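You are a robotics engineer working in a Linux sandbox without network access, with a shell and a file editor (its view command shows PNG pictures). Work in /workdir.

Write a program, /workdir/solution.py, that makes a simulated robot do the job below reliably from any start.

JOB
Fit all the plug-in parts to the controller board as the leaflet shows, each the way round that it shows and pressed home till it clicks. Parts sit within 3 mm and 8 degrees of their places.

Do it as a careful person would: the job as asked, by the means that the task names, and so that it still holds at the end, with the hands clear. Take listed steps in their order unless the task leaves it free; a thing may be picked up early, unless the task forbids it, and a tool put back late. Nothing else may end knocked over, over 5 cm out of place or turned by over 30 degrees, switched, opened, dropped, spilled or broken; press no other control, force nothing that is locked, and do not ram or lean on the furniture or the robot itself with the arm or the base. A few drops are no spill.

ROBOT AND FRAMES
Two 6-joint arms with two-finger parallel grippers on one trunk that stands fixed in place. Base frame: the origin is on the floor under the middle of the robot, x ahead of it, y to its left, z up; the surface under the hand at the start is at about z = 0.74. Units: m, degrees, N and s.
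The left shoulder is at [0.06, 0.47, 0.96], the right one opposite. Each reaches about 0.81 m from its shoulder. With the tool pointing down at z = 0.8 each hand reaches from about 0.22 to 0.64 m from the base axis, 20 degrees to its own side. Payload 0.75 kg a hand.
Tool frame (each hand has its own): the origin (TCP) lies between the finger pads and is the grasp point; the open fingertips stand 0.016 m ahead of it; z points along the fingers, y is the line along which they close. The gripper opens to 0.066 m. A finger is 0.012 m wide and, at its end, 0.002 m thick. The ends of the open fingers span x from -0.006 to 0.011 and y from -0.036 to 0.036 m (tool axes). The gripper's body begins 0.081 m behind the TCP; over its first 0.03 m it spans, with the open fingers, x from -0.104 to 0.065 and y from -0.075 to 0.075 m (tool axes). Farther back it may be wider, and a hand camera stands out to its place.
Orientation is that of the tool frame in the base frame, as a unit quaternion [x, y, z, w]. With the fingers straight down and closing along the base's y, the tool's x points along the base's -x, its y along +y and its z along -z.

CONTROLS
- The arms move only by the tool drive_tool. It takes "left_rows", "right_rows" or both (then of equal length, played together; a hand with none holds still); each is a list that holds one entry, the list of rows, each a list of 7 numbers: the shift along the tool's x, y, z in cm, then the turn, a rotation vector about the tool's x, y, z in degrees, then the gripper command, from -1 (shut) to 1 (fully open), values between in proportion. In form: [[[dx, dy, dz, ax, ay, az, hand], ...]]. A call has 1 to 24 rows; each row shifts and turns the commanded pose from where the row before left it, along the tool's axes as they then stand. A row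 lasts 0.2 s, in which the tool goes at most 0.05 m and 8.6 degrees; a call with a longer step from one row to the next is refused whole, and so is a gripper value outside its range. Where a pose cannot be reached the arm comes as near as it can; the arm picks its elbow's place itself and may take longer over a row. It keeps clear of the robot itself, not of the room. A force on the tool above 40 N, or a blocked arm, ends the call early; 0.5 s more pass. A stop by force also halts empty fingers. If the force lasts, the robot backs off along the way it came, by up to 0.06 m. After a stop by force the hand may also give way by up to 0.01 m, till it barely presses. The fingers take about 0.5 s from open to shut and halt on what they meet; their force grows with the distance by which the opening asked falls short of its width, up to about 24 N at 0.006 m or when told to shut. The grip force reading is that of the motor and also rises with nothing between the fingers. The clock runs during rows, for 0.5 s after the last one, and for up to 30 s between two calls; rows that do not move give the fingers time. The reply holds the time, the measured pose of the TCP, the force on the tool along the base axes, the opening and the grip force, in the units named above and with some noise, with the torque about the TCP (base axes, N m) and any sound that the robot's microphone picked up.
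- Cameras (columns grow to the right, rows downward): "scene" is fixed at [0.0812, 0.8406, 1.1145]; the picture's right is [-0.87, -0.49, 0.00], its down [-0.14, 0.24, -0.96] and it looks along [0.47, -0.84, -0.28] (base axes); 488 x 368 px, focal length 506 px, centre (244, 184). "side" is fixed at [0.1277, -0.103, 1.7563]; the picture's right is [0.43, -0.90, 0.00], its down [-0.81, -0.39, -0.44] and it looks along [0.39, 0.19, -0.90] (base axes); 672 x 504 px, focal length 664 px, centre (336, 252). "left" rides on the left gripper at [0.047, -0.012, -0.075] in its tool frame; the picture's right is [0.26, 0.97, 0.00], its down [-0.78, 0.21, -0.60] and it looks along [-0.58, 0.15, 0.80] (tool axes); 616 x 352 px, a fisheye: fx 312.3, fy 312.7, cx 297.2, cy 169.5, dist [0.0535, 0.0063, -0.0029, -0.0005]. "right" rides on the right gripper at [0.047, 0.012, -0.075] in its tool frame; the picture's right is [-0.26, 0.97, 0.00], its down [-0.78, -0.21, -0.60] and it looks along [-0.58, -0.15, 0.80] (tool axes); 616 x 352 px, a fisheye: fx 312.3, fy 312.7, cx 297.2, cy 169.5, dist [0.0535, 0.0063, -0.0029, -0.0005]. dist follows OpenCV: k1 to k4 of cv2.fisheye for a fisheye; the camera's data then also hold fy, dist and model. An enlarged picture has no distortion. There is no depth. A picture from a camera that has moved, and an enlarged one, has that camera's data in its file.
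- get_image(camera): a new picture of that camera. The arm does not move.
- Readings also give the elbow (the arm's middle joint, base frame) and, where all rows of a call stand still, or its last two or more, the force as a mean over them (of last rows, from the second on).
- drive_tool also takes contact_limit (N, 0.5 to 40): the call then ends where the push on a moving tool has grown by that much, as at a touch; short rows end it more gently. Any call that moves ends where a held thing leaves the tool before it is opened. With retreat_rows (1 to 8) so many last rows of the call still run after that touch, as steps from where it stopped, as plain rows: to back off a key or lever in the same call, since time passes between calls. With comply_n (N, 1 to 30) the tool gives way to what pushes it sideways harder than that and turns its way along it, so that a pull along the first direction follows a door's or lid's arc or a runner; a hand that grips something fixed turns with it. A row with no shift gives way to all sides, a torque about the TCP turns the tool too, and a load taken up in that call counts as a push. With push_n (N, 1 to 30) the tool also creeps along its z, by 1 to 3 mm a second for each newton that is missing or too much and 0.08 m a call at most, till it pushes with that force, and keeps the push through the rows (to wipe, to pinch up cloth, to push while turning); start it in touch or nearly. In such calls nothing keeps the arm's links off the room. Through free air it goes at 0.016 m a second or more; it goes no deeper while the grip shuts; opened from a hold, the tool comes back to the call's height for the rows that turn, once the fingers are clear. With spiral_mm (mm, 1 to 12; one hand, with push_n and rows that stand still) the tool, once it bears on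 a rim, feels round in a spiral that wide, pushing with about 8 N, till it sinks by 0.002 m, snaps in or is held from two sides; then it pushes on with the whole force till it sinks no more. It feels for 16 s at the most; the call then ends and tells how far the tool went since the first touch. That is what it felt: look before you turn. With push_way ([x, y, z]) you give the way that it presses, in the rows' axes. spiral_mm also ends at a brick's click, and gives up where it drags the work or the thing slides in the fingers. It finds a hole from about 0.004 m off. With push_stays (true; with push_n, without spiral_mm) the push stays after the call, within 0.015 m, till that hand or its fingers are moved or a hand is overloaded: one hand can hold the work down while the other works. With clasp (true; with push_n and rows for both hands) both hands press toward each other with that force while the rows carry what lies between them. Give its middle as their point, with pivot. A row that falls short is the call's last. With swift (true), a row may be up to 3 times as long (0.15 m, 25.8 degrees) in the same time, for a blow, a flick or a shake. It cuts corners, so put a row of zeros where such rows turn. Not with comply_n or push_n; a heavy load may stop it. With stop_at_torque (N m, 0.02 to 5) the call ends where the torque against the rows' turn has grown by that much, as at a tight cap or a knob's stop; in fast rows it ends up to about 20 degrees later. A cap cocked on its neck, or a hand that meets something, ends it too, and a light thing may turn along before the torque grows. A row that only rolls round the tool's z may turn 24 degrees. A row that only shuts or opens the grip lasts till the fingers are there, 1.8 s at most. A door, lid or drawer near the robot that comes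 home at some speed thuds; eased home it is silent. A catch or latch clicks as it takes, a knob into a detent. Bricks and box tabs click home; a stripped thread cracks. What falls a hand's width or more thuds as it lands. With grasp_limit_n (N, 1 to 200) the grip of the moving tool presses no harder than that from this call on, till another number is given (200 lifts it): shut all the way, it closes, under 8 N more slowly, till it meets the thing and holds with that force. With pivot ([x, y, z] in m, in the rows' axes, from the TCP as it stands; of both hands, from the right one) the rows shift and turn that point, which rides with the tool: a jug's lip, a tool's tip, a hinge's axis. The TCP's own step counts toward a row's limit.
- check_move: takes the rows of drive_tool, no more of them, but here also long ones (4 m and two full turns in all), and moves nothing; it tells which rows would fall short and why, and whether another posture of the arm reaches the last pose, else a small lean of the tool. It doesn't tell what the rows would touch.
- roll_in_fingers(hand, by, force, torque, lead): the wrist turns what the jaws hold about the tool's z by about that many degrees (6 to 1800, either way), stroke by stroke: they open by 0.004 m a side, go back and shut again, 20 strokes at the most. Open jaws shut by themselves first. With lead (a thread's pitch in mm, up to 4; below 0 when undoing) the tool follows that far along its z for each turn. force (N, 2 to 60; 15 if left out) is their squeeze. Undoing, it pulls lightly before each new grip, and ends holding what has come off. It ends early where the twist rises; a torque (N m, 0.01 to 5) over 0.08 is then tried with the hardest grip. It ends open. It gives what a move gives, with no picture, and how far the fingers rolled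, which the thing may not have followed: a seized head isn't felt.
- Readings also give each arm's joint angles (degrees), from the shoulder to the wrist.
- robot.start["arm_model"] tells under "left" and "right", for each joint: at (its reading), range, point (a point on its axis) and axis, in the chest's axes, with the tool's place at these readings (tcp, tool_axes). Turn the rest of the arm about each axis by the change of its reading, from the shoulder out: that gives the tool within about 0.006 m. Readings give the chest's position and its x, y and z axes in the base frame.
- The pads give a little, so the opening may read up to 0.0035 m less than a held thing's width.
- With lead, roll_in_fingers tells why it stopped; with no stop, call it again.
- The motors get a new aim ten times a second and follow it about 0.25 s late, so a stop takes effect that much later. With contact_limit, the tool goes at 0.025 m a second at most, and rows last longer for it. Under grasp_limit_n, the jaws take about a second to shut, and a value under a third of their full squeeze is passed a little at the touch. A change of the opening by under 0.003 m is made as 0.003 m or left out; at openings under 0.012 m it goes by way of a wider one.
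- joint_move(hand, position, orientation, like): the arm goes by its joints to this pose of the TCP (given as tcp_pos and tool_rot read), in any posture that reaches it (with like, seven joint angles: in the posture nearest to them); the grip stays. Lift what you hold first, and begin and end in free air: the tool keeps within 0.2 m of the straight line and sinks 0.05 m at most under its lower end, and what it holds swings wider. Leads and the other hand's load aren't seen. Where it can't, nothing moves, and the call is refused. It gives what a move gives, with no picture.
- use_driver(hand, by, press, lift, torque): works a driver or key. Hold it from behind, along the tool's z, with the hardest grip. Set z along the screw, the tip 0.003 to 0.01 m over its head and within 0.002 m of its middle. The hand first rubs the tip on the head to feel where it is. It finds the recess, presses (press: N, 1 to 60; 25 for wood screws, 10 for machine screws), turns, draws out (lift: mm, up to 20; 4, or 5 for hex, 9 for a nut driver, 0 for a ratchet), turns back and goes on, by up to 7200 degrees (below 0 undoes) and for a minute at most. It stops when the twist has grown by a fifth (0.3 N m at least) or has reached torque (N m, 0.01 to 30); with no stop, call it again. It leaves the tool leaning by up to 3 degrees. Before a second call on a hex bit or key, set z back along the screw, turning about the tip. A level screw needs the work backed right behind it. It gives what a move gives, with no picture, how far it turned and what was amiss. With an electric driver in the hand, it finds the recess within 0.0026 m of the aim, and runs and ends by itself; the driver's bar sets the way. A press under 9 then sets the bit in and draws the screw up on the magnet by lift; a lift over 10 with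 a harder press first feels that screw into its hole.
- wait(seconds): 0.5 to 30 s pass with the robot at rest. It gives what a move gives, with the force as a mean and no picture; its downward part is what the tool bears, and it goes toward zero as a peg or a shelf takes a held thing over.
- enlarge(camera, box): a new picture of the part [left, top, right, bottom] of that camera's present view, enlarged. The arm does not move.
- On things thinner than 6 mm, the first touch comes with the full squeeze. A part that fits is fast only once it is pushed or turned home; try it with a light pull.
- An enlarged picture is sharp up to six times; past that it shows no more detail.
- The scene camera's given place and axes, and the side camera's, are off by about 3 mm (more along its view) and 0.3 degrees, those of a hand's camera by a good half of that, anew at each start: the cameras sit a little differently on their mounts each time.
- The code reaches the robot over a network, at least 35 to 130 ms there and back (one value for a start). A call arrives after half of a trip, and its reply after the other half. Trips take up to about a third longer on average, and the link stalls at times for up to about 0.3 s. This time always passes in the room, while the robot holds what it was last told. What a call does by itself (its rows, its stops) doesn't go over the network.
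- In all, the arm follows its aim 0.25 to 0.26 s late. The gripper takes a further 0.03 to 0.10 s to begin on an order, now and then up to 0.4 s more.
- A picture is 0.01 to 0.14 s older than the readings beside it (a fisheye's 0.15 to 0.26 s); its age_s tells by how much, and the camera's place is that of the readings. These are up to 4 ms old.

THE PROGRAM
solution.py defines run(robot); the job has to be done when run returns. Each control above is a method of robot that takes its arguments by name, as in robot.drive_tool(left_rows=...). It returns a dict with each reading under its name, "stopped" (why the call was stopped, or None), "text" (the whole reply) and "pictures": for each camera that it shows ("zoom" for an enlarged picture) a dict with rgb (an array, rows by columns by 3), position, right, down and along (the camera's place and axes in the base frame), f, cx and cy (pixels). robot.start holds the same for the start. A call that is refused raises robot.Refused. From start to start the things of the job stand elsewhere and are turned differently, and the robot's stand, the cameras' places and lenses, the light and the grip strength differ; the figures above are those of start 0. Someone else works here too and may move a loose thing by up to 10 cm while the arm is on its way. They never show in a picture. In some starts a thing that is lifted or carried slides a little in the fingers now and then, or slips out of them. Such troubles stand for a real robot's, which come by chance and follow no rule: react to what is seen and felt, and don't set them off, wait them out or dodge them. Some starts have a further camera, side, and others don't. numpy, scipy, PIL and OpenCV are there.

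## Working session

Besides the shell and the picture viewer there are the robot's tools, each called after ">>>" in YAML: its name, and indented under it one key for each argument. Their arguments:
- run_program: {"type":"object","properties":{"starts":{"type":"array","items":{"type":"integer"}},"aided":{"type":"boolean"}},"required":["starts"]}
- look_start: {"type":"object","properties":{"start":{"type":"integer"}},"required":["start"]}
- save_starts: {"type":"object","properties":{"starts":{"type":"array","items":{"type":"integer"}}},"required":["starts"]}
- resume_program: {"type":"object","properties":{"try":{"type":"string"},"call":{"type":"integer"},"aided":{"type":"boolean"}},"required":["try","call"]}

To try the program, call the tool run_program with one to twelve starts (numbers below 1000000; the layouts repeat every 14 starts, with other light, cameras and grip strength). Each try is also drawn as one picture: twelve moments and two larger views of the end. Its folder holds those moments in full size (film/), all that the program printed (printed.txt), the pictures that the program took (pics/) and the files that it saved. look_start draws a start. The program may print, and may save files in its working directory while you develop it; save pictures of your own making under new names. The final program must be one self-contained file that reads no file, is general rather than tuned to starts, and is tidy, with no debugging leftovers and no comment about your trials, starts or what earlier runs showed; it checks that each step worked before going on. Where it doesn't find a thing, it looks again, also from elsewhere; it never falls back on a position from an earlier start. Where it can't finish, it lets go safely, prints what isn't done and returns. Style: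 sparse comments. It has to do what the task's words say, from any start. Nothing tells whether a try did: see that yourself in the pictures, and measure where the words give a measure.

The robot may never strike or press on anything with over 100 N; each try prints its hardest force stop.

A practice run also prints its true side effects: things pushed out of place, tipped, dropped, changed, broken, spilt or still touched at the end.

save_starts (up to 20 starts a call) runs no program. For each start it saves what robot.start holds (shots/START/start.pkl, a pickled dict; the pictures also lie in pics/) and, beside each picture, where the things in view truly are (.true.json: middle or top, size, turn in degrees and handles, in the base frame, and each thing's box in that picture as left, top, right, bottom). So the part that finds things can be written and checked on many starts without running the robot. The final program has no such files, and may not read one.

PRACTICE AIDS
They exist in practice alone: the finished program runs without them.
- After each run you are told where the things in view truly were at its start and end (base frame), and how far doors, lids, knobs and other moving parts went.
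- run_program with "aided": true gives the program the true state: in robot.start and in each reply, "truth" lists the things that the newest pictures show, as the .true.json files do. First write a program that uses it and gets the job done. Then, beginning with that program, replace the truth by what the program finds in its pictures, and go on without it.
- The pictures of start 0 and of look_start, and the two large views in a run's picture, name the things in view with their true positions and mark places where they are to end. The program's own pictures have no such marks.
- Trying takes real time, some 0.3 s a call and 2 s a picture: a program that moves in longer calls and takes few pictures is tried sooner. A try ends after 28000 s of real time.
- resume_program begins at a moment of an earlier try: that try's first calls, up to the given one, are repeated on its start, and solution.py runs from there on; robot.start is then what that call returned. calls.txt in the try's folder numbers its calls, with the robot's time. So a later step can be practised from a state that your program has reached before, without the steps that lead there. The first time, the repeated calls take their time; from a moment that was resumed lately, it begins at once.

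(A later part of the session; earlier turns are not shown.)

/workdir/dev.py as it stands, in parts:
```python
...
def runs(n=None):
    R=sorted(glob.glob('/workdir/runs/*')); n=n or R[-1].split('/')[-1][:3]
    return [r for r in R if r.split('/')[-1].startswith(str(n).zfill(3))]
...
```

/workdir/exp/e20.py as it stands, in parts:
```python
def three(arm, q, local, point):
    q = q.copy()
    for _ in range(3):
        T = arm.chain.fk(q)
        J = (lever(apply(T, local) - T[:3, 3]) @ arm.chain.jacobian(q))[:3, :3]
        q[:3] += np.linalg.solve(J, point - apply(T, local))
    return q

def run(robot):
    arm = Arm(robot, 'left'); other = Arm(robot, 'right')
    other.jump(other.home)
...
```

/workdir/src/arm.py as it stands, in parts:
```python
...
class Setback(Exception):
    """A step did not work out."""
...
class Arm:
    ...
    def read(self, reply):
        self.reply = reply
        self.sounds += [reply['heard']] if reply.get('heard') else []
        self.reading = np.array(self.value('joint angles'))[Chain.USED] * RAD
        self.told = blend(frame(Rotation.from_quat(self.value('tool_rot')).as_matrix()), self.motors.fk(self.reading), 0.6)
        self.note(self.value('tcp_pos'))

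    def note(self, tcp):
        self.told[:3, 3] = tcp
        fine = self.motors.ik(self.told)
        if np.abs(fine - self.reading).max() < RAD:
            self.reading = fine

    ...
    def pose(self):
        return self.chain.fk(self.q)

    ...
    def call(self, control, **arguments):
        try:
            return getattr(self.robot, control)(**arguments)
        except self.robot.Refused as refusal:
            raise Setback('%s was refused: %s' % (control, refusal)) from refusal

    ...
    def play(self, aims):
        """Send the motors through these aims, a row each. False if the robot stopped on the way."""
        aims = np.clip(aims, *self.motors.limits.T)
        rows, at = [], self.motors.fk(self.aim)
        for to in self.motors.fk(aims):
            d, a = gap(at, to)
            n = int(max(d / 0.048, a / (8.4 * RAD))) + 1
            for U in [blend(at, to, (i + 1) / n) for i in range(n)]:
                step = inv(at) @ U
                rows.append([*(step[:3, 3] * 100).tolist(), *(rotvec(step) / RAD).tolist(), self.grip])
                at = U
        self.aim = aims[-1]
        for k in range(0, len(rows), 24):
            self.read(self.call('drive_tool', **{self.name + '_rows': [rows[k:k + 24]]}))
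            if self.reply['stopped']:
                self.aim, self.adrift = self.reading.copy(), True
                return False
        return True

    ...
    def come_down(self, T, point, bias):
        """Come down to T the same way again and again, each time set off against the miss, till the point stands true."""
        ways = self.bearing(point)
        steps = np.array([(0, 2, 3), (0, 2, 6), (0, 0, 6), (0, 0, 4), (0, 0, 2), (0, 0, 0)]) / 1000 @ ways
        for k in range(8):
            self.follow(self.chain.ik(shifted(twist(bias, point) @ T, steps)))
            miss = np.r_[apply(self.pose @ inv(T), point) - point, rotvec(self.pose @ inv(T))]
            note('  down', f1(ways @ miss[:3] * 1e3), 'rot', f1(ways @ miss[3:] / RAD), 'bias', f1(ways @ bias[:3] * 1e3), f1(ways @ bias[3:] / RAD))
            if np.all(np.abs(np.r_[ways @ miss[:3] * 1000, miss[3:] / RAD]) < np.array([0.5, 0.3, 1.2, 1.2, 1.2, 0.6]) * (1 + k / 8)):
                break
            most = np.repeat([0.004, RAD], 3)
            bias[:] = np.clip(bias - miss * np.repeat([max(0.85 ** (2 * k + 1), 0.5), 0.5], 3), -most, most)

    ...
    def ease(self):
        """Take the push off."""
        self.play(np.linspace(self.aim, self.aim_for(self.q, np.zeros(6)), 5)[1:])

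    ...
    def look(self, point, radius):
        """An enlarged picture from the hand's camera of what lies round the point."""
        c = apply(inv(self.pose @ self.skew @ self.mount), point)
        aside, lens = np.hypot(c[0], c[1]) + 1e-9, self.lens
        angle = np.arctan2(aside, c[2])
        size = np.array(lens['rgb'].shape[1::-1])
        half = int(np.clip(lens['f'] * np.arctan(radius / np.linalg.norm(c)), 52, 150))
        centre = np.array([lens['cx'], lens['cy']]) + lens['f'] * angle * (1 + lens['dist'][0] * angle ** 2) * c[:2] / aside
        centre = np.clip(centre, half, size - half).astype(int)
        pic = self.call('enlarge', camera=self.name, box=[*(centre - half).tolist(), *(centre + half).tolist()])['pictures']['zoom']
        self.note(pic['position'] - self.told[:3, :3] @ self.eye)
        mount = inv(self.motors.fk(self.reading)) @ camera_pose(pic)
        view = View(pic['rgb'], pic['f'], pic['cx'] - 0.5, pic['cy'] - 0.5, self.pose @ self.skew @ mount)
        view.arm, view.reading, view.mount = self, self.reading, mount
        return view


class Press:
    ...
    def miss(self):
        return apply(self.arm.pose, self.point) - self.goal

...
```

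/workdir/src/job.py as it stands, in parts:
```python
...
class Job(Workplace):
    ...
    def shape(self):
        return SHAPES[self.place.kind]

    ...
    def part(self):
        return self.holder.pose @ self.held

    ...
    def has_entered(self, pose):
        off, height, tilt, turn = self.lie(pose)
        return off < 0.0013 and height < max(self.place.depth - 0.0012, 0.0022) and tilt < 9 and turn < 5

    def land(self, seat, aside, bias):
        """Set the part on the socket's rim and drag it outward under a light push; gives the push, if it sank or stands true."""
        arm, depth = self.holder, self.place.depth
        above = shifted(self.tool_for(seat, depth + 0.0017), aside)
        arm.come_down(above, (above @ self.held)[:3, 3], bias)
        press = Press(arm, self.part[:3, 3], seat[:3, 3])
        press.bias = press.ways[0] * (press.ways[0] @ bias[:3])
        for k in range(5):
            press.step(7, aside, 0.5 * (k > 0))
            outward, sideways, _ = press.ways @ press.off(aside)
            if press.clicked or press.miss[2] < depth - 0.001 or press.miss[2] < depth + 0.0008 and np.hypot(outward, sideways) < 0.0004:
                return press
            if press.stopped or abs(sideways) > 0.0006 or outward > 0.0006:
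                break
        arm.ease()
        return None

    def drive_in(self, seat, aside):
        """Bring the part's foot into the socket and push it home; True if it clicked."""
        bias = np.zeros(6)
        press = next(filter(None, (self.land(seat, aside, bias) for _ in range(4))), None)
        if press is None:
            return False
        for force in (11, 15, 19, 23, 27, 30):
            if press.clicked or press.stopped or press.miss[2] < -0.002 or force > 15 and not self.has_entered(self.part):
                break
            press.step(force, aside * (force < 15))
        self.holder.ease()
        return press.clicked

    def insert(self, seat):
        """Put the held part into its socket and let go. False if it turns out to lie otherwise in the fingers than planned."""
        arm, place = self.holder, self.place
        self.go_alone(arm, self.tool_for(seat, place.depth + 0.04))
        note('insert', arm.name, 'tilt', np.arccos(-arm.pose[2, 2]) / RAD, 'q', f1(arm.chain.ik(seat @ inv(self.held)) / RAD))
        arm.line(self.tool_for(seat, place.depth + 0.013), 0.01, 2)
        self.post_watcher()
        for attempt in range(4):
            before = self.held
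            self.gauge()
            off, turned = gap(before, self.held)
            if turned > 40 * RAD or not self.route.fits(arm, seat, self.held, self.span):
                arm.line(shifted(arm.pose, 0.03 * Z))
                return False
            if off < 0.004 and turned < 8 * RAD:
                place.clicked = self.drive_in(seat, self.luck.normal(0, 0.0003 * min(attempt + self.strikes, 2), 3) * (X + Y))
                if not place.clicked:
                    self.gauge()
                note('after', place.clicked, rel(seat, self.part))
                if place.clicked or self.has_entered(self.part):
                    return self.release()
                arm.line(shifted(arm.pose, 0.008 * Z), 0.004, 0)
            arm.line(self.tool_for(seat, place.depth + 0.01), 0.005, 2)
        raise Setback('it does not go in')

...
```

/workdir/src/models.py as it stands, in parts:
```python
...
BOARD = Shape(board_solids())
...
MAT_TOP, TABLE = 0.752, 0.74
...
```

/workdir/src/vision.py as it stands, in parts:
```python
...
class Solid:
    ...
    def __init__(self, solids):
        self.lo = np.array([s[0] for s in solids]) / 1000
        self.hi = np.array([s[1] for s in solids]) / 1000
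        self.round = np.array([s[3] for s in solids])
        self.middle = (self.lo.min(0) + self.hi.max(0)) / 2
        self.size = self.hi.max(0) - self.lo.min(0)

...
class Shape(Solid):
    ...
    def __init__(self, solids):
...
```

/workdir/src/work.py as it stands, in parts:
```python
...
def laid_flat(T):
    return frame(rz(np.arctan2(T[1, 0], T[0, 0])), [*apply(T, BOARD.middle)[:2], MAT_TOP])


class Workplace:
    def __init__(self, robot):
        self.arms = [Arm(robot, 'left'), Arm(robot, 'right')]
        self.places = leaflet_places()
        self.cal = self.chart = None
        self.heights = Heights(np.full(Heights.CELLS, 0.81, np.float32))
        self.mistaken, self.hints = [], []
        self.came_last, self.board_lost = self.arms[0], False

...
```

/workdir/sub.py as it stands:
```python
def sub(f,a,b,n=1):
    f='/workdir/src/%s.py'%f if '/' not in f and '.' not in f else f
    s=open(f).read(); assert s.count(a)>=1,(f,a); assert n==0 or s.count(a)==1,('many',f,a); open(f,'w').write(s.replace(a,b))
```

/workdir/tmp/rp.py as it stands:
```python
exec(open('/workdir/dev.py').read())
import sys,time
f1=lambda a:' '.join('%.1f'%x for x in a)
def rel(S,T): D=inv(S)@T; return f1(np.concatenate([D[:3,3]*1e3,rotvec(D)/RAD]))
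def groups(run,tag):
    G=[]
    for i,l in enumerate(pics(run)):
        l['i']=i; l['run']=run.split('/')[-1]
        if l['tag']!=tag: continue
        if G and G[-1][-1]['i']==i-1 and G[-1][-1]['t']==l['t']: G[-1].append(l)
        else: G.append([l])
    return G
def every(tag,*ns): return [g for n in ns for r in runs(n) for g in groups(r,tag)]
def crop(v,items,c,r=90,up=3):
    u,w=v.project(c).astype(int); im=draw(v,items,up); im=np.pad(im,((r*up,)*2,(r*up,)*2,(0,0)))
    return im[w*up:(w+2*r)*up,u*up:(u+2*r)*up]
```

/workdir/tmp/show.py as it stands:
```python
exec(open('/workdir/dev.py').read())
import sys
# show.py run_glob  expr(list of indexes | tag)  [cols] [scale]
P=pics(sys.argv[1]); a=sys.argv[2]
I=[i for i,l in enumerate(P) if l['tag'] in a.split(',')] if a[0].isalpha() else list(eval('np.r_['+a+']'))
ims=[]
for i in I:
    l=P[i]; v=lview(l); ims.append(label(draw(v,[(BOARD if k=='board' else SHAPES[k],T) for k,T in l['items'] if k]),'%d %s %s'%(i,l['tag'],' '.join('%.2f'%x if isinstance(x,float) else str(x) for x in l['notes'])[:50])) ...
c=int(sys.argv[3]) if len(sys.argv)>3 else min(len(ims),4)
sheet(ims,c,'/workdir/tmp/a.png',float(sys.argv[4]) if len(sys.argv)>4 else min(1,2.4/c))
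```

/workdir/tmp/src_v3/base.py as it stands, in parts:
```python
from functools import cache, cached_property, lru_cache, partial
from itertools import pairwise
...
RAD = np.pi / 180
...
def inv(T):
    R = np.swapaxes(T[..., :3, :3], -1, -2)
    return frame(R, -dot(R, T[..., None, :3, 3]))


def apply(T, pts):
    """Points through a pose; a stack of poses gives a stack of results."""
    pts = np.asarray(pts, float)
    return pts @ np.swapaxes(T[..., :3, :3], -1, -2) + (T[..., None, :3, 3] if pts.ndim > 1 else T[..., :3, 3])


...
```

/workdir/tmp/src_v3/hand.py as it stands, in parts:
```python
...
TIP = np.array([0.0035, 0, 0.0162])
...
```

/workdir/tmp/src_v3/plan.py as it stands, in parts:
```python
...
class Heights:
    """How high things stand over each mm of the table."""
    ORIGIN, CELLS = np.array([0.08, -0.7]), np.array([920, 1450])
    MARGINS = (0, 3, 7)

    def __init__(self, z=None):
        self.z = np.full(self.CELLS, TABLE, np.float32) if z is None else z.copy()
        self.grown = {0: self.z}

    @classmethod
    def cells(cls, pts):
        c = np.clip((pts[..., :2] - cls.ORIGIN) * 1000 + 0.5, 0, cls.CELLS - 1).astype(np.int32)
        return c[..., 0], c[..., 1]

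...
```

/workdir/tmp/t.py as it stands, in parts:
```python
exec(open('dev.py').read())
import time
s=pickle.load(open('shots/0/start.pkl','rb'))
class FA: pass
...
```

```bash
cd /workdir && for r in 029_start0 029_start5 029_start6; do echo $r; grep -E "=====|  step|after|  down|snap" runs/$r/out.txt | cut -c1-120 | sed -E 's/ to [-0-9. ]+bias/ bias/' | head -42; done | awk '{$1=$1};1' | head -120
```

```text
029_start0
137.7 ===== red driver cpu 6.66 MB 199
187.7 down -0.6 -0.8 -0.3 rot -0.3 -0.1 0.2 bias 0.0 0.0 0.0 0.0 0.0 0.0
189.7 down 0.1 0.3 -0.7 rot 0.3 0.0 -0.4 bias 0.5 0.7 0.2 0.1 0.0 -0.1
191.0 step 7 bias 0.5 -0.0 miss 0.5 0.6 4.9 F 0.5 -0.9 12.7 rot 0.0 -0.3 -0.0 sh 58.9
192.2 step 11 bias 0.3 -0.3 miss 0.4 0.6 4.9 F -0.8 -0.6 11.8 rot 0.0 -0.3 -0.0 sh 59.0
193.5 step 15 bias 0.0 -0.7 miss 0.3 0.1 4.3 F -0.5 -1.3 15.2 rot -0.1 -0.3 0.2 sh 59.6
194.7 step 19 bias -0.1 -0.7 miss -0.7 -0.1 2.0 F 3.1 -1.2 18.0 rot 0.0 -0.3 0.1 sh 60.2
196.0 step 23 bias 0.2 -0.7 miss -1.1 -0.5 0.7 F -8.9 0.0 23.7 rot 0.2 0.1 0.1 sh 61.2
197.2 step 27 bias 0.6 -0.4 miss -0.5 -0.1 -0.7 F -8.3 -0.3 28.6 rot 0.2 -0.0 0.1 sh 62.0
198.5 step 30 bias 0.8 -0.4 miss -0.5 -0.1 -0.8 F -6.2 -1.1 30.8 rot 0.2 -0.0 0.0 sh 62.6
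199.9 after False 0.2 1.0 2.9 11.2 -0.5 -0.3
281.7 down -0.1 1.2 0.0 rot -0.1 0.0 0.2 bias 0.0 0.0 0.0 0.0 0.0 0.0
283.7 down -0.4 0.5 0.5 rot -0.1 -0.1 0.0 bias 0.1 -1.0 -0.0 0.0 -0.0 -0.1
285.7 down -0.5 0.6 -0.2 rot 0.1 -0.2 0.1 bias 0.3 -1.3 -0.3 0.1 0.1 -0.1
287.8 down 0.2 -0.3 0.9 rot 0.0 0.1 -0.1 bias 0.5 -1.6 -0.2 0.0 0.1 -0.2
289.1 step 7 bias 0.5 0.0 miss -0.9 -0.1 4.9 F -2.8 0.1 6.2 rot 0.1 0.1 0.1 sh 54.3
290.3 step 11 bias 0.9 0.0 miss -1.0 -0.0 3.4 F -8.5 -0.7 12.3 rot 0.1 0.2 0.1 sh 55.1
291.6 step 15 bias 1.3 0.1 miss -0.6 0.0 2.3 F -8.0 -0.2 15.8 rot 0.3 0.2 0.1 sh 55.7
292.8 step 19 bias 1.5 0.1 miss -0.3 -0.3 0.4 F -3.6 -0.7 20.5 rot 0.2 0.1 -0.0 sh 56.5
294.0 step 23 bias 1.7 0.2 miss -0.3 -0.1 -1.1 F -6.9 -0.9 22.7 rot 0.3 0.2 0.1 sh 57.2
295.3 step 27 bias 1.8 0.2 miss -0.2 -0.0 -1.4 F -4.3 -0.2 25.2 rot 0.3 0.2 0.1 sh 57.9
296.5 step 30 bias 1.9 0.2 miss 0.1 -0.0 -2.6 F -3.1 -0.8 28.3 rot 0.2 0.0 0.1 sh 58.4
298.0 after False 0.1 1.1 2.9 11.1 -0.4 -0.1
304.5 down -1.9 0.4 -1.8 rot -0.0 0.1 0.2 bias 0.0 0.0 0.0 0.0 0.0 0.0
306.6 down -1.4 -0.3 -1.9 rot -0.2 0.3 0.1 bias 1.6 -0.3 1.5 0.0 -0.1 -0.1
308.6 down 1.0 1.1 2.9 rot 0.3 -0.3 0.1 bias 2.5 -0.2 2.7 0.1 -0.2 -0.2
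310.6 down -0.1 -0.5 -1.8 rot -0.2 0.0 -0.1 bias 2.0 -0.7 1.3 -0.0 -0.1 -0.2
312.7 down -0.9 0.9 0.5 rot 0.2 0.0 0.0 bias 2.0 -0.5 2.2 0.1 -0.1 -0.2
314.8 down 1.1 -0.5 3.0 rot -0.1 -0.3 0.0 bias 2.5 -0.9 1.9 0.0 -0.1 -0.2
316.8 down -0.3 0.4 0.4 rot 0.2 0.1 -0.1 bias 1.9 -0.7 0.4 0.0 0.1 -0.2
318.1 step 7 bias 1.9 -0.0 miss -0.4 -0.6 5.0 F 5.2 0.1 9.6 rot -0.1 -0.0 -0.1 sh 67.2
321.6 down -0.9 -1.0 -0.6 rot -0.2 -0.0 -0.4 bias 1.9 -0.7 0.4 0.0 0.1 -0.2
323.6 down -1.3 1.8 -3.1 rot 0.3 0.4 0.1 bias 2.7 0.2 0.9 0.1 0.1 -0.0
325.7 down 1.8 -1.1 2.0 rot -0.3 -0.3 0.0 bias 3.5 -1.0 2.8 -0.0 -0.1 -0.1
327.7 down -0.2 -0.8 -0.9 rot 0.1 -0.0 -0.1 bias 2.6 -0.4 1.8 0.1 0.0 -0.1
329.7 down -0.1 -0.9 -0.9 rot -0.2 0.1 -0.2 bias 2.7 -0.0 2.3 0.1 0.0 -0.0
331.8 down -1.5 2.3 -0.2 rot 0.2 0.4 0.4 bias 2.7 0.4 2.7 0.1 0.0 0.1
333.8 down 0.0 0.2 0.7 rot -0.2 -0.1 -0.1 bias 3.4 -0.7 2.8 0.1 -0.2 -0.1
335.1 step 7 bias 3.4 -0.0 miss -0.4 -0.2 4.7 F 3.1 0.8 9.6 rot 0.1 -0.0 -0.1 sh 67.8
336.3 step 11 bias 3.4 0.1 miss -0.2 -0.2 4.4 F 0.3 -0.8 12.5 rot 0.1 0.0 -0.1 sh 68.0
337.6 step 15 bias 3.5 0.2 miss 0.0 -0.1 3.0 F -6.1 -0.8 14.9 rot 0.0 0.0 -0.1 sh 69.2
339.1 !! left snap
029_start5
128.1 ===== red driver cpu 7.02 MB 200
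185.5 down -0.3 0.0 -0.6 rot -0.1 -0.0 -0.1 bias 0.0 0.0 0.0 0.0 0.0 0.0
186.8 step 7 bias 0.0 0.0 miss -0.2 0.1 5.3 F -6.9 0.8 8.1 rot -0.0 -0.1 -0.1 sh 50.2
188.0 step 11 bias 0.1 -0.0 miss 0.6 0.1 4.7 F -3.1 -0.4 14.8 rot -0.0 -0.1 -0.0 sh 50.8
189.2 step 15 bias -0.2 -0.1 miss 0.4 -0.1 2.9 F 0.8 0.4 15.9 rot -0.2 -0.2 0.0 sh 51.1
190.4 !! left snap
190.4 step 19 bias -0.3 -0.1 miss 0.3 -0.2 -0.1 F 1.6 -0.5 20.1 rot -0.4 -0.4 0.2 sh 51.9
191.8 after True -0.3 -0.1 0.3 -0.4 -0.2 -0.0
199.5 ===== heat sink cpu 12.10 MB 253
274.6 down -1.1 -0.2 -0.8 rot -0.2 0.1 -0.1 bias 0.0 0.0 0.0 0.0 0.0 0.0
276.7 down -0.0 -0.3 -0.3 rot 0.0 -0.0 0.1 bias 0.9 0.2 0.7 0.1 -0.1 0.1
277.9 step 7 bias 0.9 -0.0 miss -0.1 -0.2 1.8 F -5.5 0.1 8.3 rot -0.0 -0.2 -0.4 sh 50.1
279.1 step 11 bias 1.0 0.1 miss 0.7 0.0 1.3 F -2.5 0.2 13.6 rot -0.2 -0.3 -0.4 sh 50.6
280.2 step 15 bias 0.7 0.1 miss 0.6 0.1 1.1 F -2.6 -0.1 15.6 rot -0.2 -0.4 -0.4 sh 50.7
281.4 !! left snap
281.4 step 19 bias 0.5 0.0 miss 0.2 0.3 0.1 F -0.8 -0.0 18.6 rot -0.2 -0.3 -0.3 sh 51.2
282.8 after True -0.1 -0.4 0.5 0.3 0.3 -0.2
290.2 ===== plug cpu 24.44 MB 263
523.9 down -1.6 0.4 -1.8 rot 0.0 0.2 0.1 bias 0.0 0.0 0.0 0.0 0.0 0.0
525.9 down 0.1 -0.5 0.4 rot -0.2 -0.1 -0.0 bias 1.4 -0.3 1.6 -0.0 -0.1 -0.1
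527.9 down -0.2 0.5 0.0 rot 0.1 -0.0 -0.1 bias 1.3 -0.0 1.3 0.1 -0.0 -0.1
529.9 down 0.8 -0.2 0.1 rot -0.1 -0.1 0.3 bias 1.4 -0.3 1.3 0.0 -0.0 0.0
531.9 down 0.7 0.7 -0.0 rot 0.2 0.1 -0.1 bias 1.0 -0.2 1.2 0.1 0.0 -0.1
533.9 down -0.8 -0.9 -0.6 rot -0.3 0.0 0.1 bias 0.7 -0.6 1.2 -0.0 -0.0 -0.1
535.9 down 0.2 0.9 0.2 rot 0.2 0.3 0.2 bias 1.1 -0.1 1.5 0.1 -0.0 -0.1
537.9 down -0.4 -0.3 -0.4 rot -0.1 -0.0 -0.0 bias 0.9 -0.6 1.4 -0.0 -0.2 -0.2
539.1 step 7 bias 0.9 -0.0 miss -0.5 0.2 1.4 F -5.1 0.2 3.6 rot 0.1 0.3 0.0 sh 49.1
540.3 step 11 bias 1.1 -0.1 miss 0.1 0.4 1.4 F -4.2 -0.6 13.0 rot 0.1 0.1 0.0 sh 50.0
541.5 step 15 bias 1.1 -0.2 miss 0.3 0.4 1.2 F -1.4 1.0 18.5 rot 0.0 0.1 0.0 sh 50.3
542.6 !! left snap
542.6 step 19 bias 1.0 -0.4 miss -0.1 0.5 0.0 F -0.4 0.3 20.1 rot -0.1 -0.0 0.0 sh 50.8
544.0 after True 0.1 0.3 0.4 -0.2 0.1 -0.3
029_start6
132.9 ===== red driver cpu 6.83 MB 200
184.8 down -0.2 1.7 -0.6 rot -0.2 0.2 0.3 bias 0.0 0.0 0.0 0.0 0.0 0.0
186.9 down -0.6 0.4 -0.1 rot 0.2 0.1 0.2 bias 0.2 -1.5 0.5 0.1 -0.1 -0.1
188.9 down 0.0 -0.7 -0.5 rot -0.4 -0.0 0.0 bias 0.6 -1.7 0.6 0.0 -0.2 -0.2
191.0 down 0.1 -0.0 0.8 rot 0.0 0.1 -0.0 bias 0.6 -1.4 0.8 0.2 -0.1 -0.3
192.3 step 7 bias 0.6 0.0 miss 0.1 -0.3 5.3 F 3.5 -1.2 5.4 rot -0.4 0.1 0.1 sh 60.7
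193.5 step 11 bias 0.5 0.1 miss 0.3 -0.5 4.1 F -0.9 -1.4 12.5 rot -0.2 -0.1 -0.2 sh 61.5
194.8 step 15 bias 0.4 0.3 miss 0.2 -0.3 3.0 F -0.9 -0.8 14.8 rot -0.3 -0.0 -0.2 sh 62.0
196.0 step 19 bias 0.3 0.4 miss 0.1 -0.7 2.6 F -1.2 -0.3 18.0 rot -0.4 -0.0 -0.3 sh 62.9
197.3 !! left snap
197.3 step 23 bias 0.3 0.7 miss -0.0 -0.7 -0.5 F 5.0 -0.5 20.7 rot -0.3 0.0 -0.2 sh 63.7
198.7 after True -0.0 -0.1 0.0 0.1 0.3 -0.3
210.5 ===== heat sink cpu 12.08 MB 252
305.5 down -0.5 0.3 -1.0 rot -0.2 0.1 0.1 bias 0.0 0.0 0.0 0.0 0.0 0.0
307.6 down -0.5 0.0 -0.9 rot 0.1 0.3 0.2 bias 0.4 -0.3 0.8 0.1 -0.1 -0.0
308.8 step 7 bias 0.4 -0.0 miss 0.4 0.1 1.3 F -7.2 0.8 8.6 rot -0.0 0.2 0.0 sh 62.2
310.1 step 11 bias 0.3 -0.0 miss 0.8 0.3 0.8 F 0.2 0.9 11.6 rot -0.3 0.3 0.3 sh 62.6
311.3 step 15 bias -0.0 -0.2 miss -0.3 0.4 0.8 F -0.2 0.1 14.3 rot -0.3 0.3 0.6 sh 62.7
312.6 !! left snap
312.6 step 19 bias 0.1 -0.3 miss 0.3 0.4 -0.2 F -6.0 -0.0 17.3 rot -0.3 0.3 0.4 sh 63.7
314.0 after True 0.2 0.4 0.3 -0.3 0.5 0.6
321.6 ===== plug cpu 35.87 MB 264
```

```bash
cd /workdir && cat > tmp/h1.py <<'E'
exec(open('/workdir/tmp/rp.py').read())
for r in ('runs/029_start0','runs/029_start5','runs/029_start6'):
  for g in groups(r,'held'):
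    l=g[0]
    if 'driver' not in l['part']: continue
    T=l['items'][0][1]; tool=l['tool']; G=inv(T)@tool
    print(r[-6:],l['i'],'%.0f'%l['t'],len(g),l['arm'],'tip in part',f1(apply(G,TIP-0.003*Z)*1e3),'z',np.round(G[:3,2],2),'y',np.round(G[:3,1],2),'%.2f'%l['notes'][1], l['notes'][3])
E
python3 tmp/h1.py | cut -c1-170
```

```text
Traceback (most recent call last):
  File "/workdir/tmp/h1.py", line 3, in <module>
    for g in groups(r,'held'):
             ~~~~~~^^^^^^^^^^
  File "<string>", line 7, in groups
  File "<string>", line 54, in pics
  File "<string>", line 49, in rd
IndexError: list index out of range
```

```bash
cd /workdir && sed -n 40,70p dev.py | cut -c1-200; sed -i "s#('runs/029_start0','runs/029_start5','runs/029_start6')#runs(29)#" tmp/h1.py; python3 tmp/h1.py | cut -c1-170
```

```text
def label(im,t): cv2.putText(im,t,(3,14),0,0.45,(0,0,0),3); cv2.putText(im,t,(3,14),0,0.45,(255,255,255),1); return im
for _f in ('models','search','hand','arm','plan'): exec(open('/workdir/src/%s.py'%_f).read())
def lview(l): return View(l['rgb'],l['f'],*l['c'],l['pose'])
def loadlog(run=None): return pickle.load(open((run or lastrun())+'/log.pkl','rb'))
exec(open('/workdir/src/table.py').read())
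def runs(n=None):
    R=sorted(glob.glob('/workdir/runs/*')); n=n or R[-1].split('/')[-1][:3]
    return [r for r in R if r.split('/')[-1].startswith(str(n).zfill(3))]
def rd(run):
    if not run.startswith('/'): run=glob.glob('/workdir/runs/'+run)[0]
    f=open(run+'/log.pk','rb'); L=[]
    try:
        while 1: L.append(pickle.load(f))
    except EOFError: return L
def pics(run): return [l for l in rd(run) if l['kind']=='pic']
def lview(l):
    v=View(cv2.imdecode(l['jpg'],1) if 'jpg' in l else l['rgb'],l['f'],*l['c'],l['pose']); v.seen=finger_mask(v,l['tool'],l['width']); return v
start0 23 169 1 left tip in part -0.1 -0.3 10.9 z [-0.03  0.2  -0.98] y [ 1.   -0.   -0.03] 0.95 0.5 0.0 0.0 0.2 -2.0 -0.0
start0 24 185 2 left tip in part 0.4 -0.2 10.5 z [-0.02  0.22 -0.98] y [ 1.    0.01 -0.02] 0.89 -0.7 -0.3 0.4 -0.8 0.9 -0.4
start0 26 200 2 left tip in part -0.0 -0.5 8.0 z [-0.04  0.03 -1.  ] y [ 1.   -0.   -0.04] 0.82 0.5 1.9 2.7 11.0 -0.9 0.0
start0 28 204 2 left tip in part 0.5 0.3 7.9 z [-0.03  0.04 -1.  ] y [ 1.   -0.   -0.03] 0.84 -0.6 -0.9 0.2 -0.5 0.5 0.2
start0 30 222 1 left tip in part -0.3 -0.6 8.2 z [-0.03  0.02 -1.  ] y [ 1.   -0.01 -0.03] 0.97 0.8 1.0 -0.3 0.8 -0.4 0.2
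start0 35 264 1 left tip in part -0.2 -0.6 10.8 z [-0.02  0.26 -0.96] y [ 1.   -0.   -0.02] 0.98 0.3 0.4 -0.1 0.7 -0.7 -0.3
start0 36 279 2 left tip in part 0.1 -1.1 13.0 z [ 0.01  0.29 -0.96] y [1.   0.   0.01] 0.92 -0.6 0.2 -2.2 -1.4 1.7 -0.1
start0 38 298 2 left tip in part 0.0 -0.6 8.3 z [-0.    0.09 -1.  ] y [ 1.  0. -0.] 0.75 0.2 1.1 5.0 11.2 -0.7 -0.2
start0 40 302 2 left tip in part -0.0 -0.6 8.6 z [ 0.   0.1 -1. ] y [1. 0. 0.] 0.92 0.0 -0.0 -0.4 -0.1 0.2 0.2
start5 23 167 1 left tip in part -0.4 -0.2 11.5 z [ 0.02 -0.27 -0.96] y [-1.    0.   -0.02] 0.94 0.2 0.4 0.1 -0.4 1.5 0.2
start5 24 183 2 left tip in part 0.0 -0.3 10.4 z [ 0.01 -0.28 -0.96] y [-1.   -0.   -0.01] 0.87 -0.3 0.2 1.1 0.4 -0.9 -0.1
start6 23 169 1 left tip in part 0.7 0.6 12.2 z [-0.7  -0.01 -0.71] y [ 0.01 -1.    0.  ] 0.87 -0.8 -0.5 1.8 0.1 -0.4 -0.8
start6 24 182 2 left tip in part 0.4 0.2 12.5 z [-0.71  0.01 -0.71] y [-0.   -1.   -0.01] 0.93 0.5 0.3 -0.3 -0.4 -0.7 0.5
```

```bash
cd /workdir && python3 tmp/show.py 029_start0 24,25,26,27,36,37,38,39 4 0.62
```

```text
(no output)
```

View /workdir/tmp/a.png

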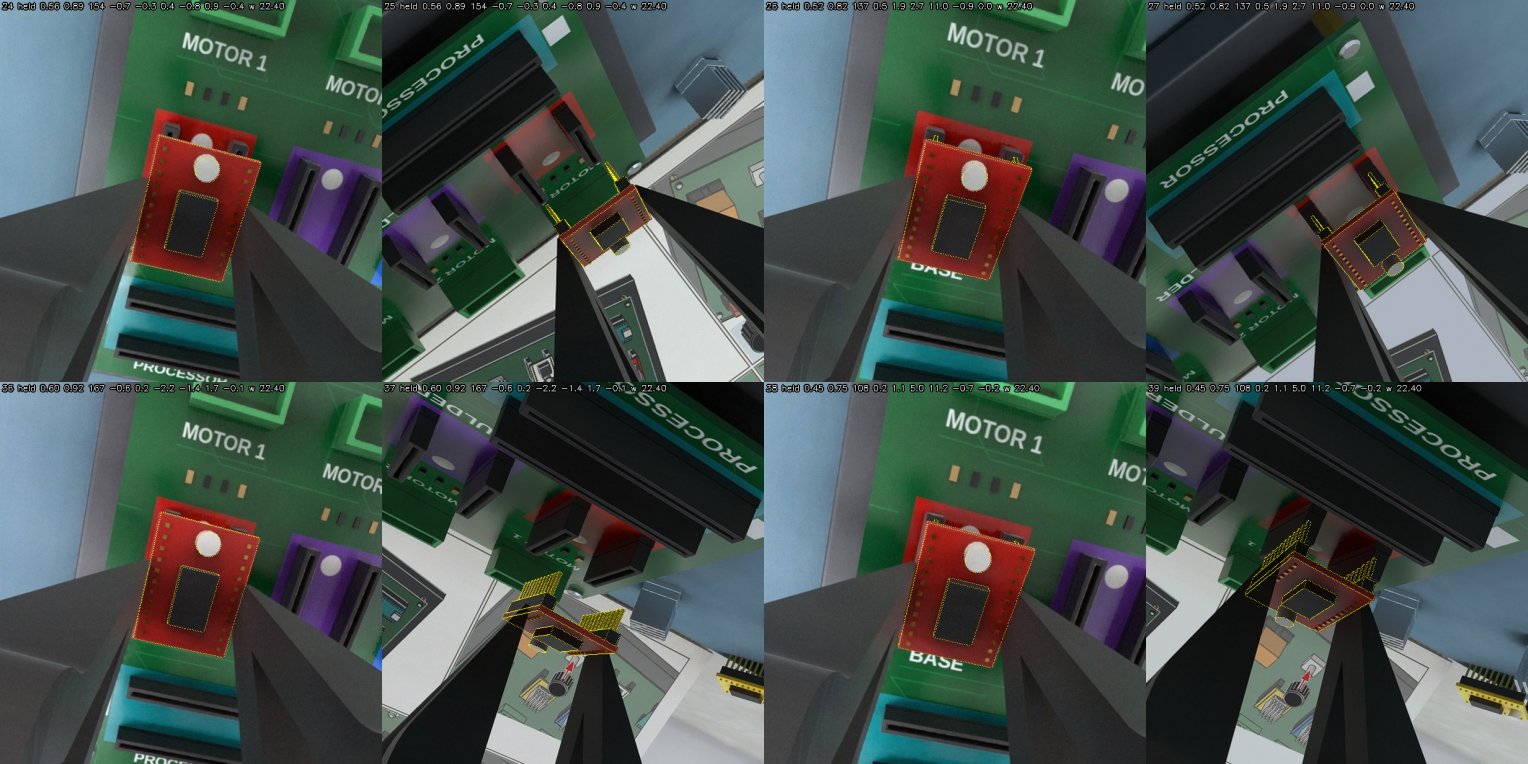

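```bash
cd /workdir && cp -r src tmp/src_v4 && cat > tmp/ed1.py <<'E'
from sub import sub
sub('base', "from functools import cache,", "import time\nfrom functools import cache,")
# trunk
sub('plan', """    MARGINS = (0, 3, 7)
""", """    TRUNK_FRONT, TRUNK_TOP = 0.168, 0.92
""")
sub('plan', """    def __init__(self, z=None):
        self.z = np.full(self.CELLS, TABLE, np.float32) if z is None else z.copy()
""", """    def __init__(self, z):
        self.z = z + np.zeros(self.CELLS, np.float32)
        self.z[:self.cells(self.TRUNK_FRONT * X)[0]] = self.TRUNK_TOP
""")
sub('work', "Heights(np.full(Heights.CELLS, 0.81, np.float32))", "Heights(0.81)")
sub('work', "[*apply(T, BOARD.middle)[:2], MAT_TOP])", "[*apply(T, BOARD.middle)[:2], MAT_TOP + 0.001])")
# look
sub('arm', """        pic = self.call('enlarge', camera=self.name, box=[*(centre - half).tolist(), *(centre + half).tolist()])['pictures']['zoom']
""", """        for _ in range(3):
            time.sleep(0.2)  # a picture is older than the readings that come with it
            pic = self.call('enlarge', camera=self.name, box=[*(centre - half).tolist(), *(centre + half).tolist()])['pictures']['zoom']
            if np.linalg.norm(pic['position'] - apply(self.told, self.eye)) < 0.0005:
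                break
            note('  slip', self.name, f1((pic['position'] - apply(self.told, self.eye)) * 1e3))
            self.read(self.call('wait', seconds=0.5))
""")
sub('arm', "np.array([0.5, 0.3, 1.2, 1.2, 1.2, 0.6])", "np.array([0.55, 0.35, 1.5, 1.2, 1.2, 0.7])")
sub('arm', """            if self.reply['stopped']:
                self.aim, self.adrift = self.reading.copy(), True
""", """            self.adrift |= "robot's body" in self.reply['text']
            if self.reply['stopped']:
                self.aim, self.adrift = self.reading.copy(), True
""")
# landing
sub('job', """            if press.clicked or press.miss[2] < depth - 0.001 or press.miss[2] < depth + 0.0008 and np.hypot(outward, sideways) < 0.0004:
""", """            if press.clicked or press.miss[2] < depth - 0.0022 or press.miss[2] < depth + 0.0016 and np.hypot(outward, sideways) < 0.00048:
""")
sub('job', """    def drive_in(self, seat, aside):
""", """    def drive_in(self, seat, aside, firm):
""")
sub('job', """            if press.clicked or press.stopped or press.miss[2] < -0.002 or force > 15 and not self.has_entered(self.part):
""", """            caught = force > firm and press.miss[2] > max(self.place.depth - 0.0021, 0.0028)
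            if press.clicked or press.stopped or press.miss[2] < -0.002 or caught:
""")
sub('job', """                place.clicked = self.drive_in(seat, self.luck.normal(0, 0.0003 * min(attempt + self.strikes, 2), 3) * (X + Y))
""", """                tries = min(attempt + place.failures, 2)
                place.clicked = self.drive_in(seat, self.luck.normal(0, 0.0002 * tries, 3) * (X + Y), 15 + 2 * tries)
""")
sub('job', "return off < 0.0013 and height < max(self.place.depth - 0.0012, 0.0022) and tilt < 9 and turn < 5",
 "highest = height + np.sin(tilt * RAD) * 0.4 * self.shape.size[:2].max()\n        return off < 0.0014 and highest < max(self.place.depth - 0.0008, 0.003) and tilt < 9 and turn < 5")
sub('job', """        arm.ease()
        self.hints = [apply(self.part, self.shape.middle)]
""", """        arm.ease()
        if self.part[2, 3] > pose[2, 3] + 0.01:
            raise Setback('it could not be put down')
        self.hints = [apply(self.part, self.shape.middle)]
""")
E
python3 tmp/ed1.py && grep -n "Heights(" src/*.py tmp/loc.py dev.py; cat sub.py; grep -n "def rest\|, 2)$" src/*.py | grep -E "line|follow" | wc -l
```

```text
src/table.py:174:        return Heights(self.ground + dome + cv2.erode(things, square(3 if wary else 7)) * np.float32(0.02 if wary else 0.007))
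src/work.py:29:        self.heights = Heights(0.81)
def sub(f,a,b,n=1):
    f='/workdir/src/%s.py'%f if '/' not in f and '.' not in f else f
    s=open(f).read(); assert s.count(a)>=1,(f,a); assert n==0 or s.count(a)==1,('many',f,a); open(f,'w').write(s.replace(a,b))
14
```

```bash
cd /workdir && cat > tmp/h2.py <<'E'
exec(open('/workdir/tmp/rp.py').read())
for r in runs(28)+runs(29):
  for g in groups(r,'held'):
    l=g[0]
    if 'driver' in l['part']: continue
    T=l['items'][0][1]; tool=l['tool']; G=inv(T)@tool
    print(r[-10:],l['i'],l['part'][:6],'%.0f'%l['t'],len(g),l['arm'][0],'tip',f1(apply(G,TIP-0.003*Z)*1e3),'y',np.round(G[:3,1],2),'%.2f'%l['notes'][1],l['notes'][2], l['notes'][3])
E
python3 tmp/h2.py | cut -c1-150; grep -n "hands" tmp/*.py | head -5 | cut -c1-200
```

```text
028_start0 23 proces 171 1 r tip -0.5 0.3 10.1 y [1.   0.01 0.01] 0.93 170 0.5 -0.3 0.2 0.0 0.4 -0.3
028_start0 24 proces 175 1 r tip -0.5 0.3 10.2 y [1.   0.01 0.01] 0.93 170 -0.1 -0.0 -0.0 -0.0 0.0 -0.0
028_start0 29 proces 226 1 l tip -0.7 -0.8 10.2 y [1.   0.   0.01] 0.93 171 0.6 1.3 -0.4 0.2 0.4 -0.1
028_start0 30 proces 240 2 l tip -0.3 -0.8 9.5 y [ 1.  0. -0.] 0.84 258 -0.3 0.3 0.7 1.3 -0.6 0.0
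028_start0 37 red fu 292 1 r tip 0.1 3.4 12.8 y [ 1.  0. -0.] 0.96 44 -0.0 0.1 0.6 -0.9 -0.2 -0.1
028_start0 38 red fu 298 1 r tip -0.0 4.0 13.5 y [ 1.   -0.02  0.02] 1.02 49 -0.1 0.0 -0.9 2.8 1.1 1.3
028_start0 43 red fu 339 1 r tip 0.3 -3.5 17.0 y [ 1.    0.01 -0.  ] 1.23 43 -0.3 -1.1 -0.5 0.5 0.4 -0.4
028_start0 44 red fu 351 2 r tip 0.2 -4.0 18.7 y [ 1.  0. -0.] 0.97 58 -0.0 0.2 -1.8 -1.2 0.2 0.2
028_start0 46 red fu 361 2 r tip 0.7 -4.0 17.0 y [ 1.    0.04 -0.07] 0.94 55 0.9 -2.1 1.3 -6.8 -4.3 -1.7
028_start0 48 red fu 364 2 r tip 0.2 -3.8 17.5 y [ 1.    0.01 -0.03] 0.97 61 -0.3 0.6 -0.3 2.6 2.4 1.4
028_start0 50 red fu 384 2 r tip 0.3 -3.6 16.8 y [ 1.    0.03 -0.07] 0.95 58 0.5 -1.5 0.5 -4.3 -2.1 -1.0
028_start0 52 red fu 387 2 r tip -0.1 -3.7 16.9 y [ 1.    0.01 -0.05] 0.97 60 -0.1 0.6 0.0 1.8 1.4 1.1
028_start0 54 red fu 397 2 r tip -0.0 -3.2 16.1 y [ 1.    0.04 -0.05] 0.92 49 0.1 -1.7 0.6 -4.3 -0.4 -1.2
028_start0 66 blue f 469 1 r tip -0.0 3.7 16.4 y [1.   0.02 0.01] 1.08 52 -0.1 -1.2 -0.3 -7.4 0.2 -1.4
028_start0 67 blue f 481 2 r tip 0.0 5.1 16.9 y [ 1.   -0.   -0.01] 1.02 82 0.2 -0.6 -0.7 2.7 -0.6 1.5
028_start0 74 relay 540 1 r tip -0.1 -1.9 17.4 y [ 1. -0.  0.] 0.73 54 0.1 0.9 0.6 3.0 -0.1 0.1
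028_start0 75 relay 552 2 r tip -0.4 -2.1 17.4 y [ 1.   -0.01  0.02] 0.92 131 0.1 -0.5 -0.1 -2.3 0.8 0.3
028_start0 77 relay 569 1 l tip -0.5 0.2 21.7 y [-0.  1. -0.] 1.07 70 1.2 -0.2 0.2 0.1 -2.8 -0.2
028_start0 78 relay 575 1 l tip -0.8 0.4 21.7 y [-0.  1. -0.] 0.93 62 -0.5 -0.2 -0.0 -0.1 2.0 -0.1
028_start0 83 relay 620 1 r tip -0.0 1.0 21.7 y [-1.    0.01  0.01] 1.20 69 0.2 0.4 0.0 1.4 -0.3 0.5
028_start0 84 relay 638 2 r tip 0.7 1.5 23.2 y [-1.    0.01  0.  ] 0.95 102 -0.8 -0.8 -1.5 -0.9 0.2 -0.2
028_start0 91 knob 690 1 r tip 0.3 -0.7 10.4 y [ 1.   -0.    0.02] 1.10 44 -0.5 0.1 0.1 -1.3 1.3 0.0
028_start0 92 knob 704 2 r tip 0.1 -0.4 9.2 y [ 1.   -0.   -0.01] 0.90 67 0.4 -0.2 1.3 0.7 -1.6 -0.0
028_start0 94 knob 717 2 r tip -0.2 -0.3 9.7 y [ 1.   -0.   -0.01] 0.78 49 0.3 -0.3 -0.5 -1.9 -0.3 0.0
028_start0 141 knob 1203 1 r tip -0.0 -1.4 8.7 y [-1.   -0.   -0.03] 0.73 23 -0.2 0.1 0.8 -3.8 1.3 -0.0
028_start0 142 knob 1212 2 r tip 0.4 -1.4 8.8 y [-1.   -0.    0.02] 0.82 61 0.1 0.0 -0.1 0.3 -3.2 -0.0
028_start0 144 knob 1219 2 r tip 0.2 -0.8 7.9 y [-1.   -0.    0.01] 0.75 48 0.1 -1.3 0.9 -5.4 0.9 -0.0
028_start0 146 knob 1223 2 r tip -0.3 -1.5 8.2 y [-1.   -0.   -0.08] 0.82 59 -0.3 0.8 -0.3 1.0 5.3 -0.0
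028_start0 148 knob 1232 2 r tip 0.5 0.2 7.2 y [-1.    0.01 -0.  ] 0.76 45 -0.2 -3.3 1.3 -12.7 -4.6 0.0
028_start0 150 knob 1236 2 r tip 0.0 -0.1 7.2 y [-1.    0.01 -0.01] 0.79 53 0.4 0.1 -0.0 -1.2 0.5 0.0
028_start0 152 knob 1258 2 r tip 0.2 -0.3 7.6 y [-1.    0.01  0.02] 0.82 59 0.1 0.3 -0.4 0.2 -1.7 -0.0
028_start0 154 knob 1268 2 r tip 0.1 0.1 7.1 y [-1.    0.01  0.01] 0.85 62 -0.0 -0.7 0.5 -2.0 0.8 -0.0
028_start0 156 knob 1272 2 r tip 0.0 -0.0 7.2 y [-1.    0.01  0.02] 0.84 61 0.2 0.3 -0.1 1.2 -0.7 0.0
028_start0 158 knob 1280 2 r tip 0.2 0.0 7.1 y [-1.    0.01  0.01] 0.83 61 -0.3 -0.3 0.1 -1.7 0.3 -0.0
028_start0 160 knob 1284 2 r tip 0.3 0.2 7.1 y [-1.    0.01  0.02] 0.81 57 -0.0 -0.1 0.0 0.6 -0.2 0.0
028_start0 162 knob 1295 2 r tip -0.2 0.5 6.8 y [-1.    0.    0.01] 0.83 57 0.4 -0.6 0.3 -2.7 0.1 0.0
028_start0 176 knob 1378 1 l tip 4.0 -0.1 12.1 y [ 0.   -1.    0.01] 0.96 39 -0.1 0.2 -1.1 0.4 1.9 -0.0
028_start0 177 knob 1395 2 l tip 2.9 -0.8 12.1 y [ 0.   -1.    0.01] 0.76 52 2.4 0.7 -0.2 0.4 -5.9 0.0
028_start0 179 knob 1405 2 l tip 2.4 -0.5 10.6 y [-0.01 -1.   -0.1 ] 0.81 59 3.6 -1.5 1.3 -6.3 -16.4 0.0
028_start0 181 knob 1408 2 l tip 2.3 -0.6 10.5 y [-0.01 -1.   -0.05] 0.89 79 -0.2 0.5 0.3 2.6 1.8 -0.0
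028_start0 183 knob 1436 2 l tip 3.3 -0.7 10.3 y [-0.01 -1.   -0.03] 0.78 77 -1.0 0.4 0.1 1.1 -0.0 0.0
028_start0 185 knob 1452 1 r tip 0.4 0.5 9.5 y [-1.  0. -0.] 0.68 30 -0.4 -0.3 -0.1 1.7 0.2 0.0
028_start0 186 knob 1465 2 r tip 0.1 0.9 8.3 y [-1.    0.    0.03] 0.85 82 0.4 -0.3 1.2 0.5 -1.6 -0.0
028_start0 188 knob 1483 1 l tip 0.5 -0.7 8.0 y [-0.   -1.   -0.08] 0.90 40 0.2 0.1 0.2 -4.7 -3.0 0.0
028_start0 189 knob 1504 2 l tip 0.9 -0.5 8.7 y [-0.   -1.   -0.07] 0.77 56 -0.6 -0.1 -0.6 0.7 1.8 0.0
028_start0 191 knob 1511 2 l tip 0.4 -0.6 7.6 y [-0.   -1.   -0.04] 0.79 59 0.6 0.3 1.1 1.8 -1.1 0.0
028_start0 193 knob 1515 2 l tip 0.8 -0.7 7.9 y [-0.   -1.   -0.04] 0.78 57 -0.4 0.0 -0.3 -0.2 0.3 0.0
028_start0 195 knob 1522 2 l tip 0.2 -0.7 7.4 y [-0.   -1.   -0.02] 0.80 61 0.8 0.2 0.4 1.1 -1.8 -0.0
029_start0 47 heat s 384 1 l tip -0.2 -0.1 10.4 y [ 1.   -0.01 -0.05] 0.87 56 0.7 -0.3 0.1 -1.8 -3.0 0.7
029_start0 48 heat s 394 2 l tip -0.6 -0.2 9.4 y [ 0.99  0.12 -0.04] 0.86 114 0.4 -0.6 1.1 -4.2 -0.0 -7.4
029_start0 50 heat s 396 2 l tip -0.2 1.4 8.5 y [ 0.96  0.28 -0.08] 0.65 64 -0.4 -1.3 0.8 3.0 -1.2 -9.6
029_start0 52 heat s 399 2 l tip -0.3 1.3 10.2 y [ 0.99  0.16 -0.01] 0.72 86 1.2 -4.6 0.3 -30.0 -3.2 8.6
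029_start0 54 heat s 403 2 l tip 0.2 1.0 17.3 y [ 0.97  0.16 -0.19] 0.66 50 0.2 15.9 1.0 61.2 0.7 -6.2
029_start0 56 heat s 424 2 l tip 1.1 0.8 19.2 y [ 0.95  0.2  -0.23] 0.60 46 2.2 -9.4 1.2 -30.5 -8.4 4.4
029_start0 58 heat s 439 1 l tip 1.9 -0.6 22.8 y [ 0.98  0.03 -0.19] 0.74 57 -1.8 -0.1 -3.5 -2.6 2.4 10.3
029_start0 63 heat s 482 1 l tip -0.4 2.0 11.5 y [ 0.99 -0.15  0.  ] 0.84 71 0.7 -0.1 -0.1 -0.3 -0.0 8.5
029_start0 64 heat s 501 2 l tip 0.1 2.3 11.1 y [ 1.   -0.01  0.01] 0.92 156 -0.9 -0.3 0.4 -0.1 0.6 -8.0
029_start0 66 heat s 543 2 l tip 0.2 2.2 11.2 y [ 1.   -0.02  0.01] 0.95 156 -0.0 0.3 -0.1 1.0 0.0 0.4
029_start0 68 heat s 547 2 l tip -0.0 2.2 11.5 y [ 1.   -0.02  0.01] 0.96 166 0.2 -0.3 -0.2 -1.4 0.0 -0.1
029_start0 75 plug 605 1 l tip -0.2 -1.2 13.2 y [-1.   -0.01 -0.01] 0.94 74 0.1 -0.3 0.5 0.5 0.5 -0.4
029_start0 76 plug 617 2 l tip -0.0 -0.9 13.6 y [-1.   -0.01 -0.01] 0.98 145 -0.1 -0.8 -0.4 -1.8 -0.1 0.1
029_start0 78 plug 636 1 r tip -0.6 -0.2 14.1 y [ 0.01  1.   -0.01] 0.85 41 0.4 0.3 0.1 0.6 -1.2 0.3
029_start0 79 plug 640 1 r tip -0.6 -0.2 14.2 y [ 0.01  1.   -0.01] 0.91 45 0.1 0.1 -0.0 0.0 -0.5 -0.2
029_start0 84 plug 688 1 l tip 0.2 0.3 14.1 y [ 1.    0.   -0.01] 1.09 68 0.0 0.7 -0.0 -0.8 -0.7 -0.0
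029_start0 85 plug 699 2 l tip 0.4 0.1 14.1 y [ 1.    0.   -0.01] 0.72 85 -0.3 0.6 0.0 1.8 0.4 -0.2
029_start5 33 heat s 256 1 l tip 0.2 0.5 11.5 y [ 1.    0.   -0.01] 0.98 56 -0.1 -0.5 0.0 -1.3 -0.5 -0.0
029_start5 34 heat s 272 2 l tip 0.1 0.8 10.5 y [ 1. -0. -0.] 0.88 115 0.0 -0.2 1.0 0.6 0.3 0.4
029_start5 41 plug 328 1 l tip -0.3 -3.8 16.2 y [-1.    0.01 -0.  ] 1.10 105 0.0 -0.1 -0.0 -1.1 0.7 1.1
029_start5 42 plug 334 1 l tip -0.1 -3.6 16.0 y [-1.    0.02 -0.01] 0.76 60 -0.3 0.4 0.4 2.2 0.3 0.6
029_start5 51 plug 402 1 l tip 0.3 -1.7 13.0 y [ 1.    0.02 -0.01] 0.88 73 -0.3 0.3 0.5 0.8 -0.2 -1.0
029_start5 52 plug 417 2 l tip 0.3 -1.8 13.1 y [1.   0.02 0.01] 0.96 157 -0.1 -0.1 -0.2 -0.8 0.8 0.1
029_start5 54 plug 433 1 r tip 2.9 -0.3 16.6 y [-0.01 -1.    0.03] 0.86 32 -0.5 0.6 0.0 1.2 2.8 0.1
029_start5 55 plug 447 2 r tip -3.0 0.1 16.1 y [0.01 1.   0.01] 0.75 66 0.8 -0.4 0.3 4.9 -1.5 -179.8
029_start5 57 plug 464 1 r tip -2.6 0.4 15.9 y [-0.02  1.    0.04] 0.96 39 -1.8 -0.8 0.1 -1.6 4.6 -1.3
029_start5 62 plug 509 1 l tip -0.4 -0.8 13.9 y [-1. -0.  0.] 0.81 53 0.5 0.3 0.0 0.4 -0.3 0.0
029_start5 63 plug 521 2 l tip -0.0 -1.2 14.2 y [-1. -0. -0.] 0.75 99 -0.5 0.5 -0.3 0.3 0.3 -0.0
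029_start6 39 heat s 289 1 l tip -0.3 -0.2 10.1 y [0.56 0.83 0.04] 0.82 65 -1.0 0.6 -0.3 2.3 7.4 -2.1
029_start6 40 heat s 302 2 l tip 0.2 -1.1 9.1 y [ 0.6  0.8 -0. ] 0.93 170 0.6 0.7 1.0 -1.8 -6.6 2.8
029_start6 47 plug 354 1 l tip -0.3 -2.5 16.9 y [1. 0. 0.] 0.95 70 0.4 -0.2 -0.0 0.4 -0.3 -0.0
029_start6 48 plug 362 1 l tip -0.4 -2.6 16.9 y [ 1.  0. -0.] 1.02 80 0.2 0.2 0.1 0.0 -0.2 -0.0
```

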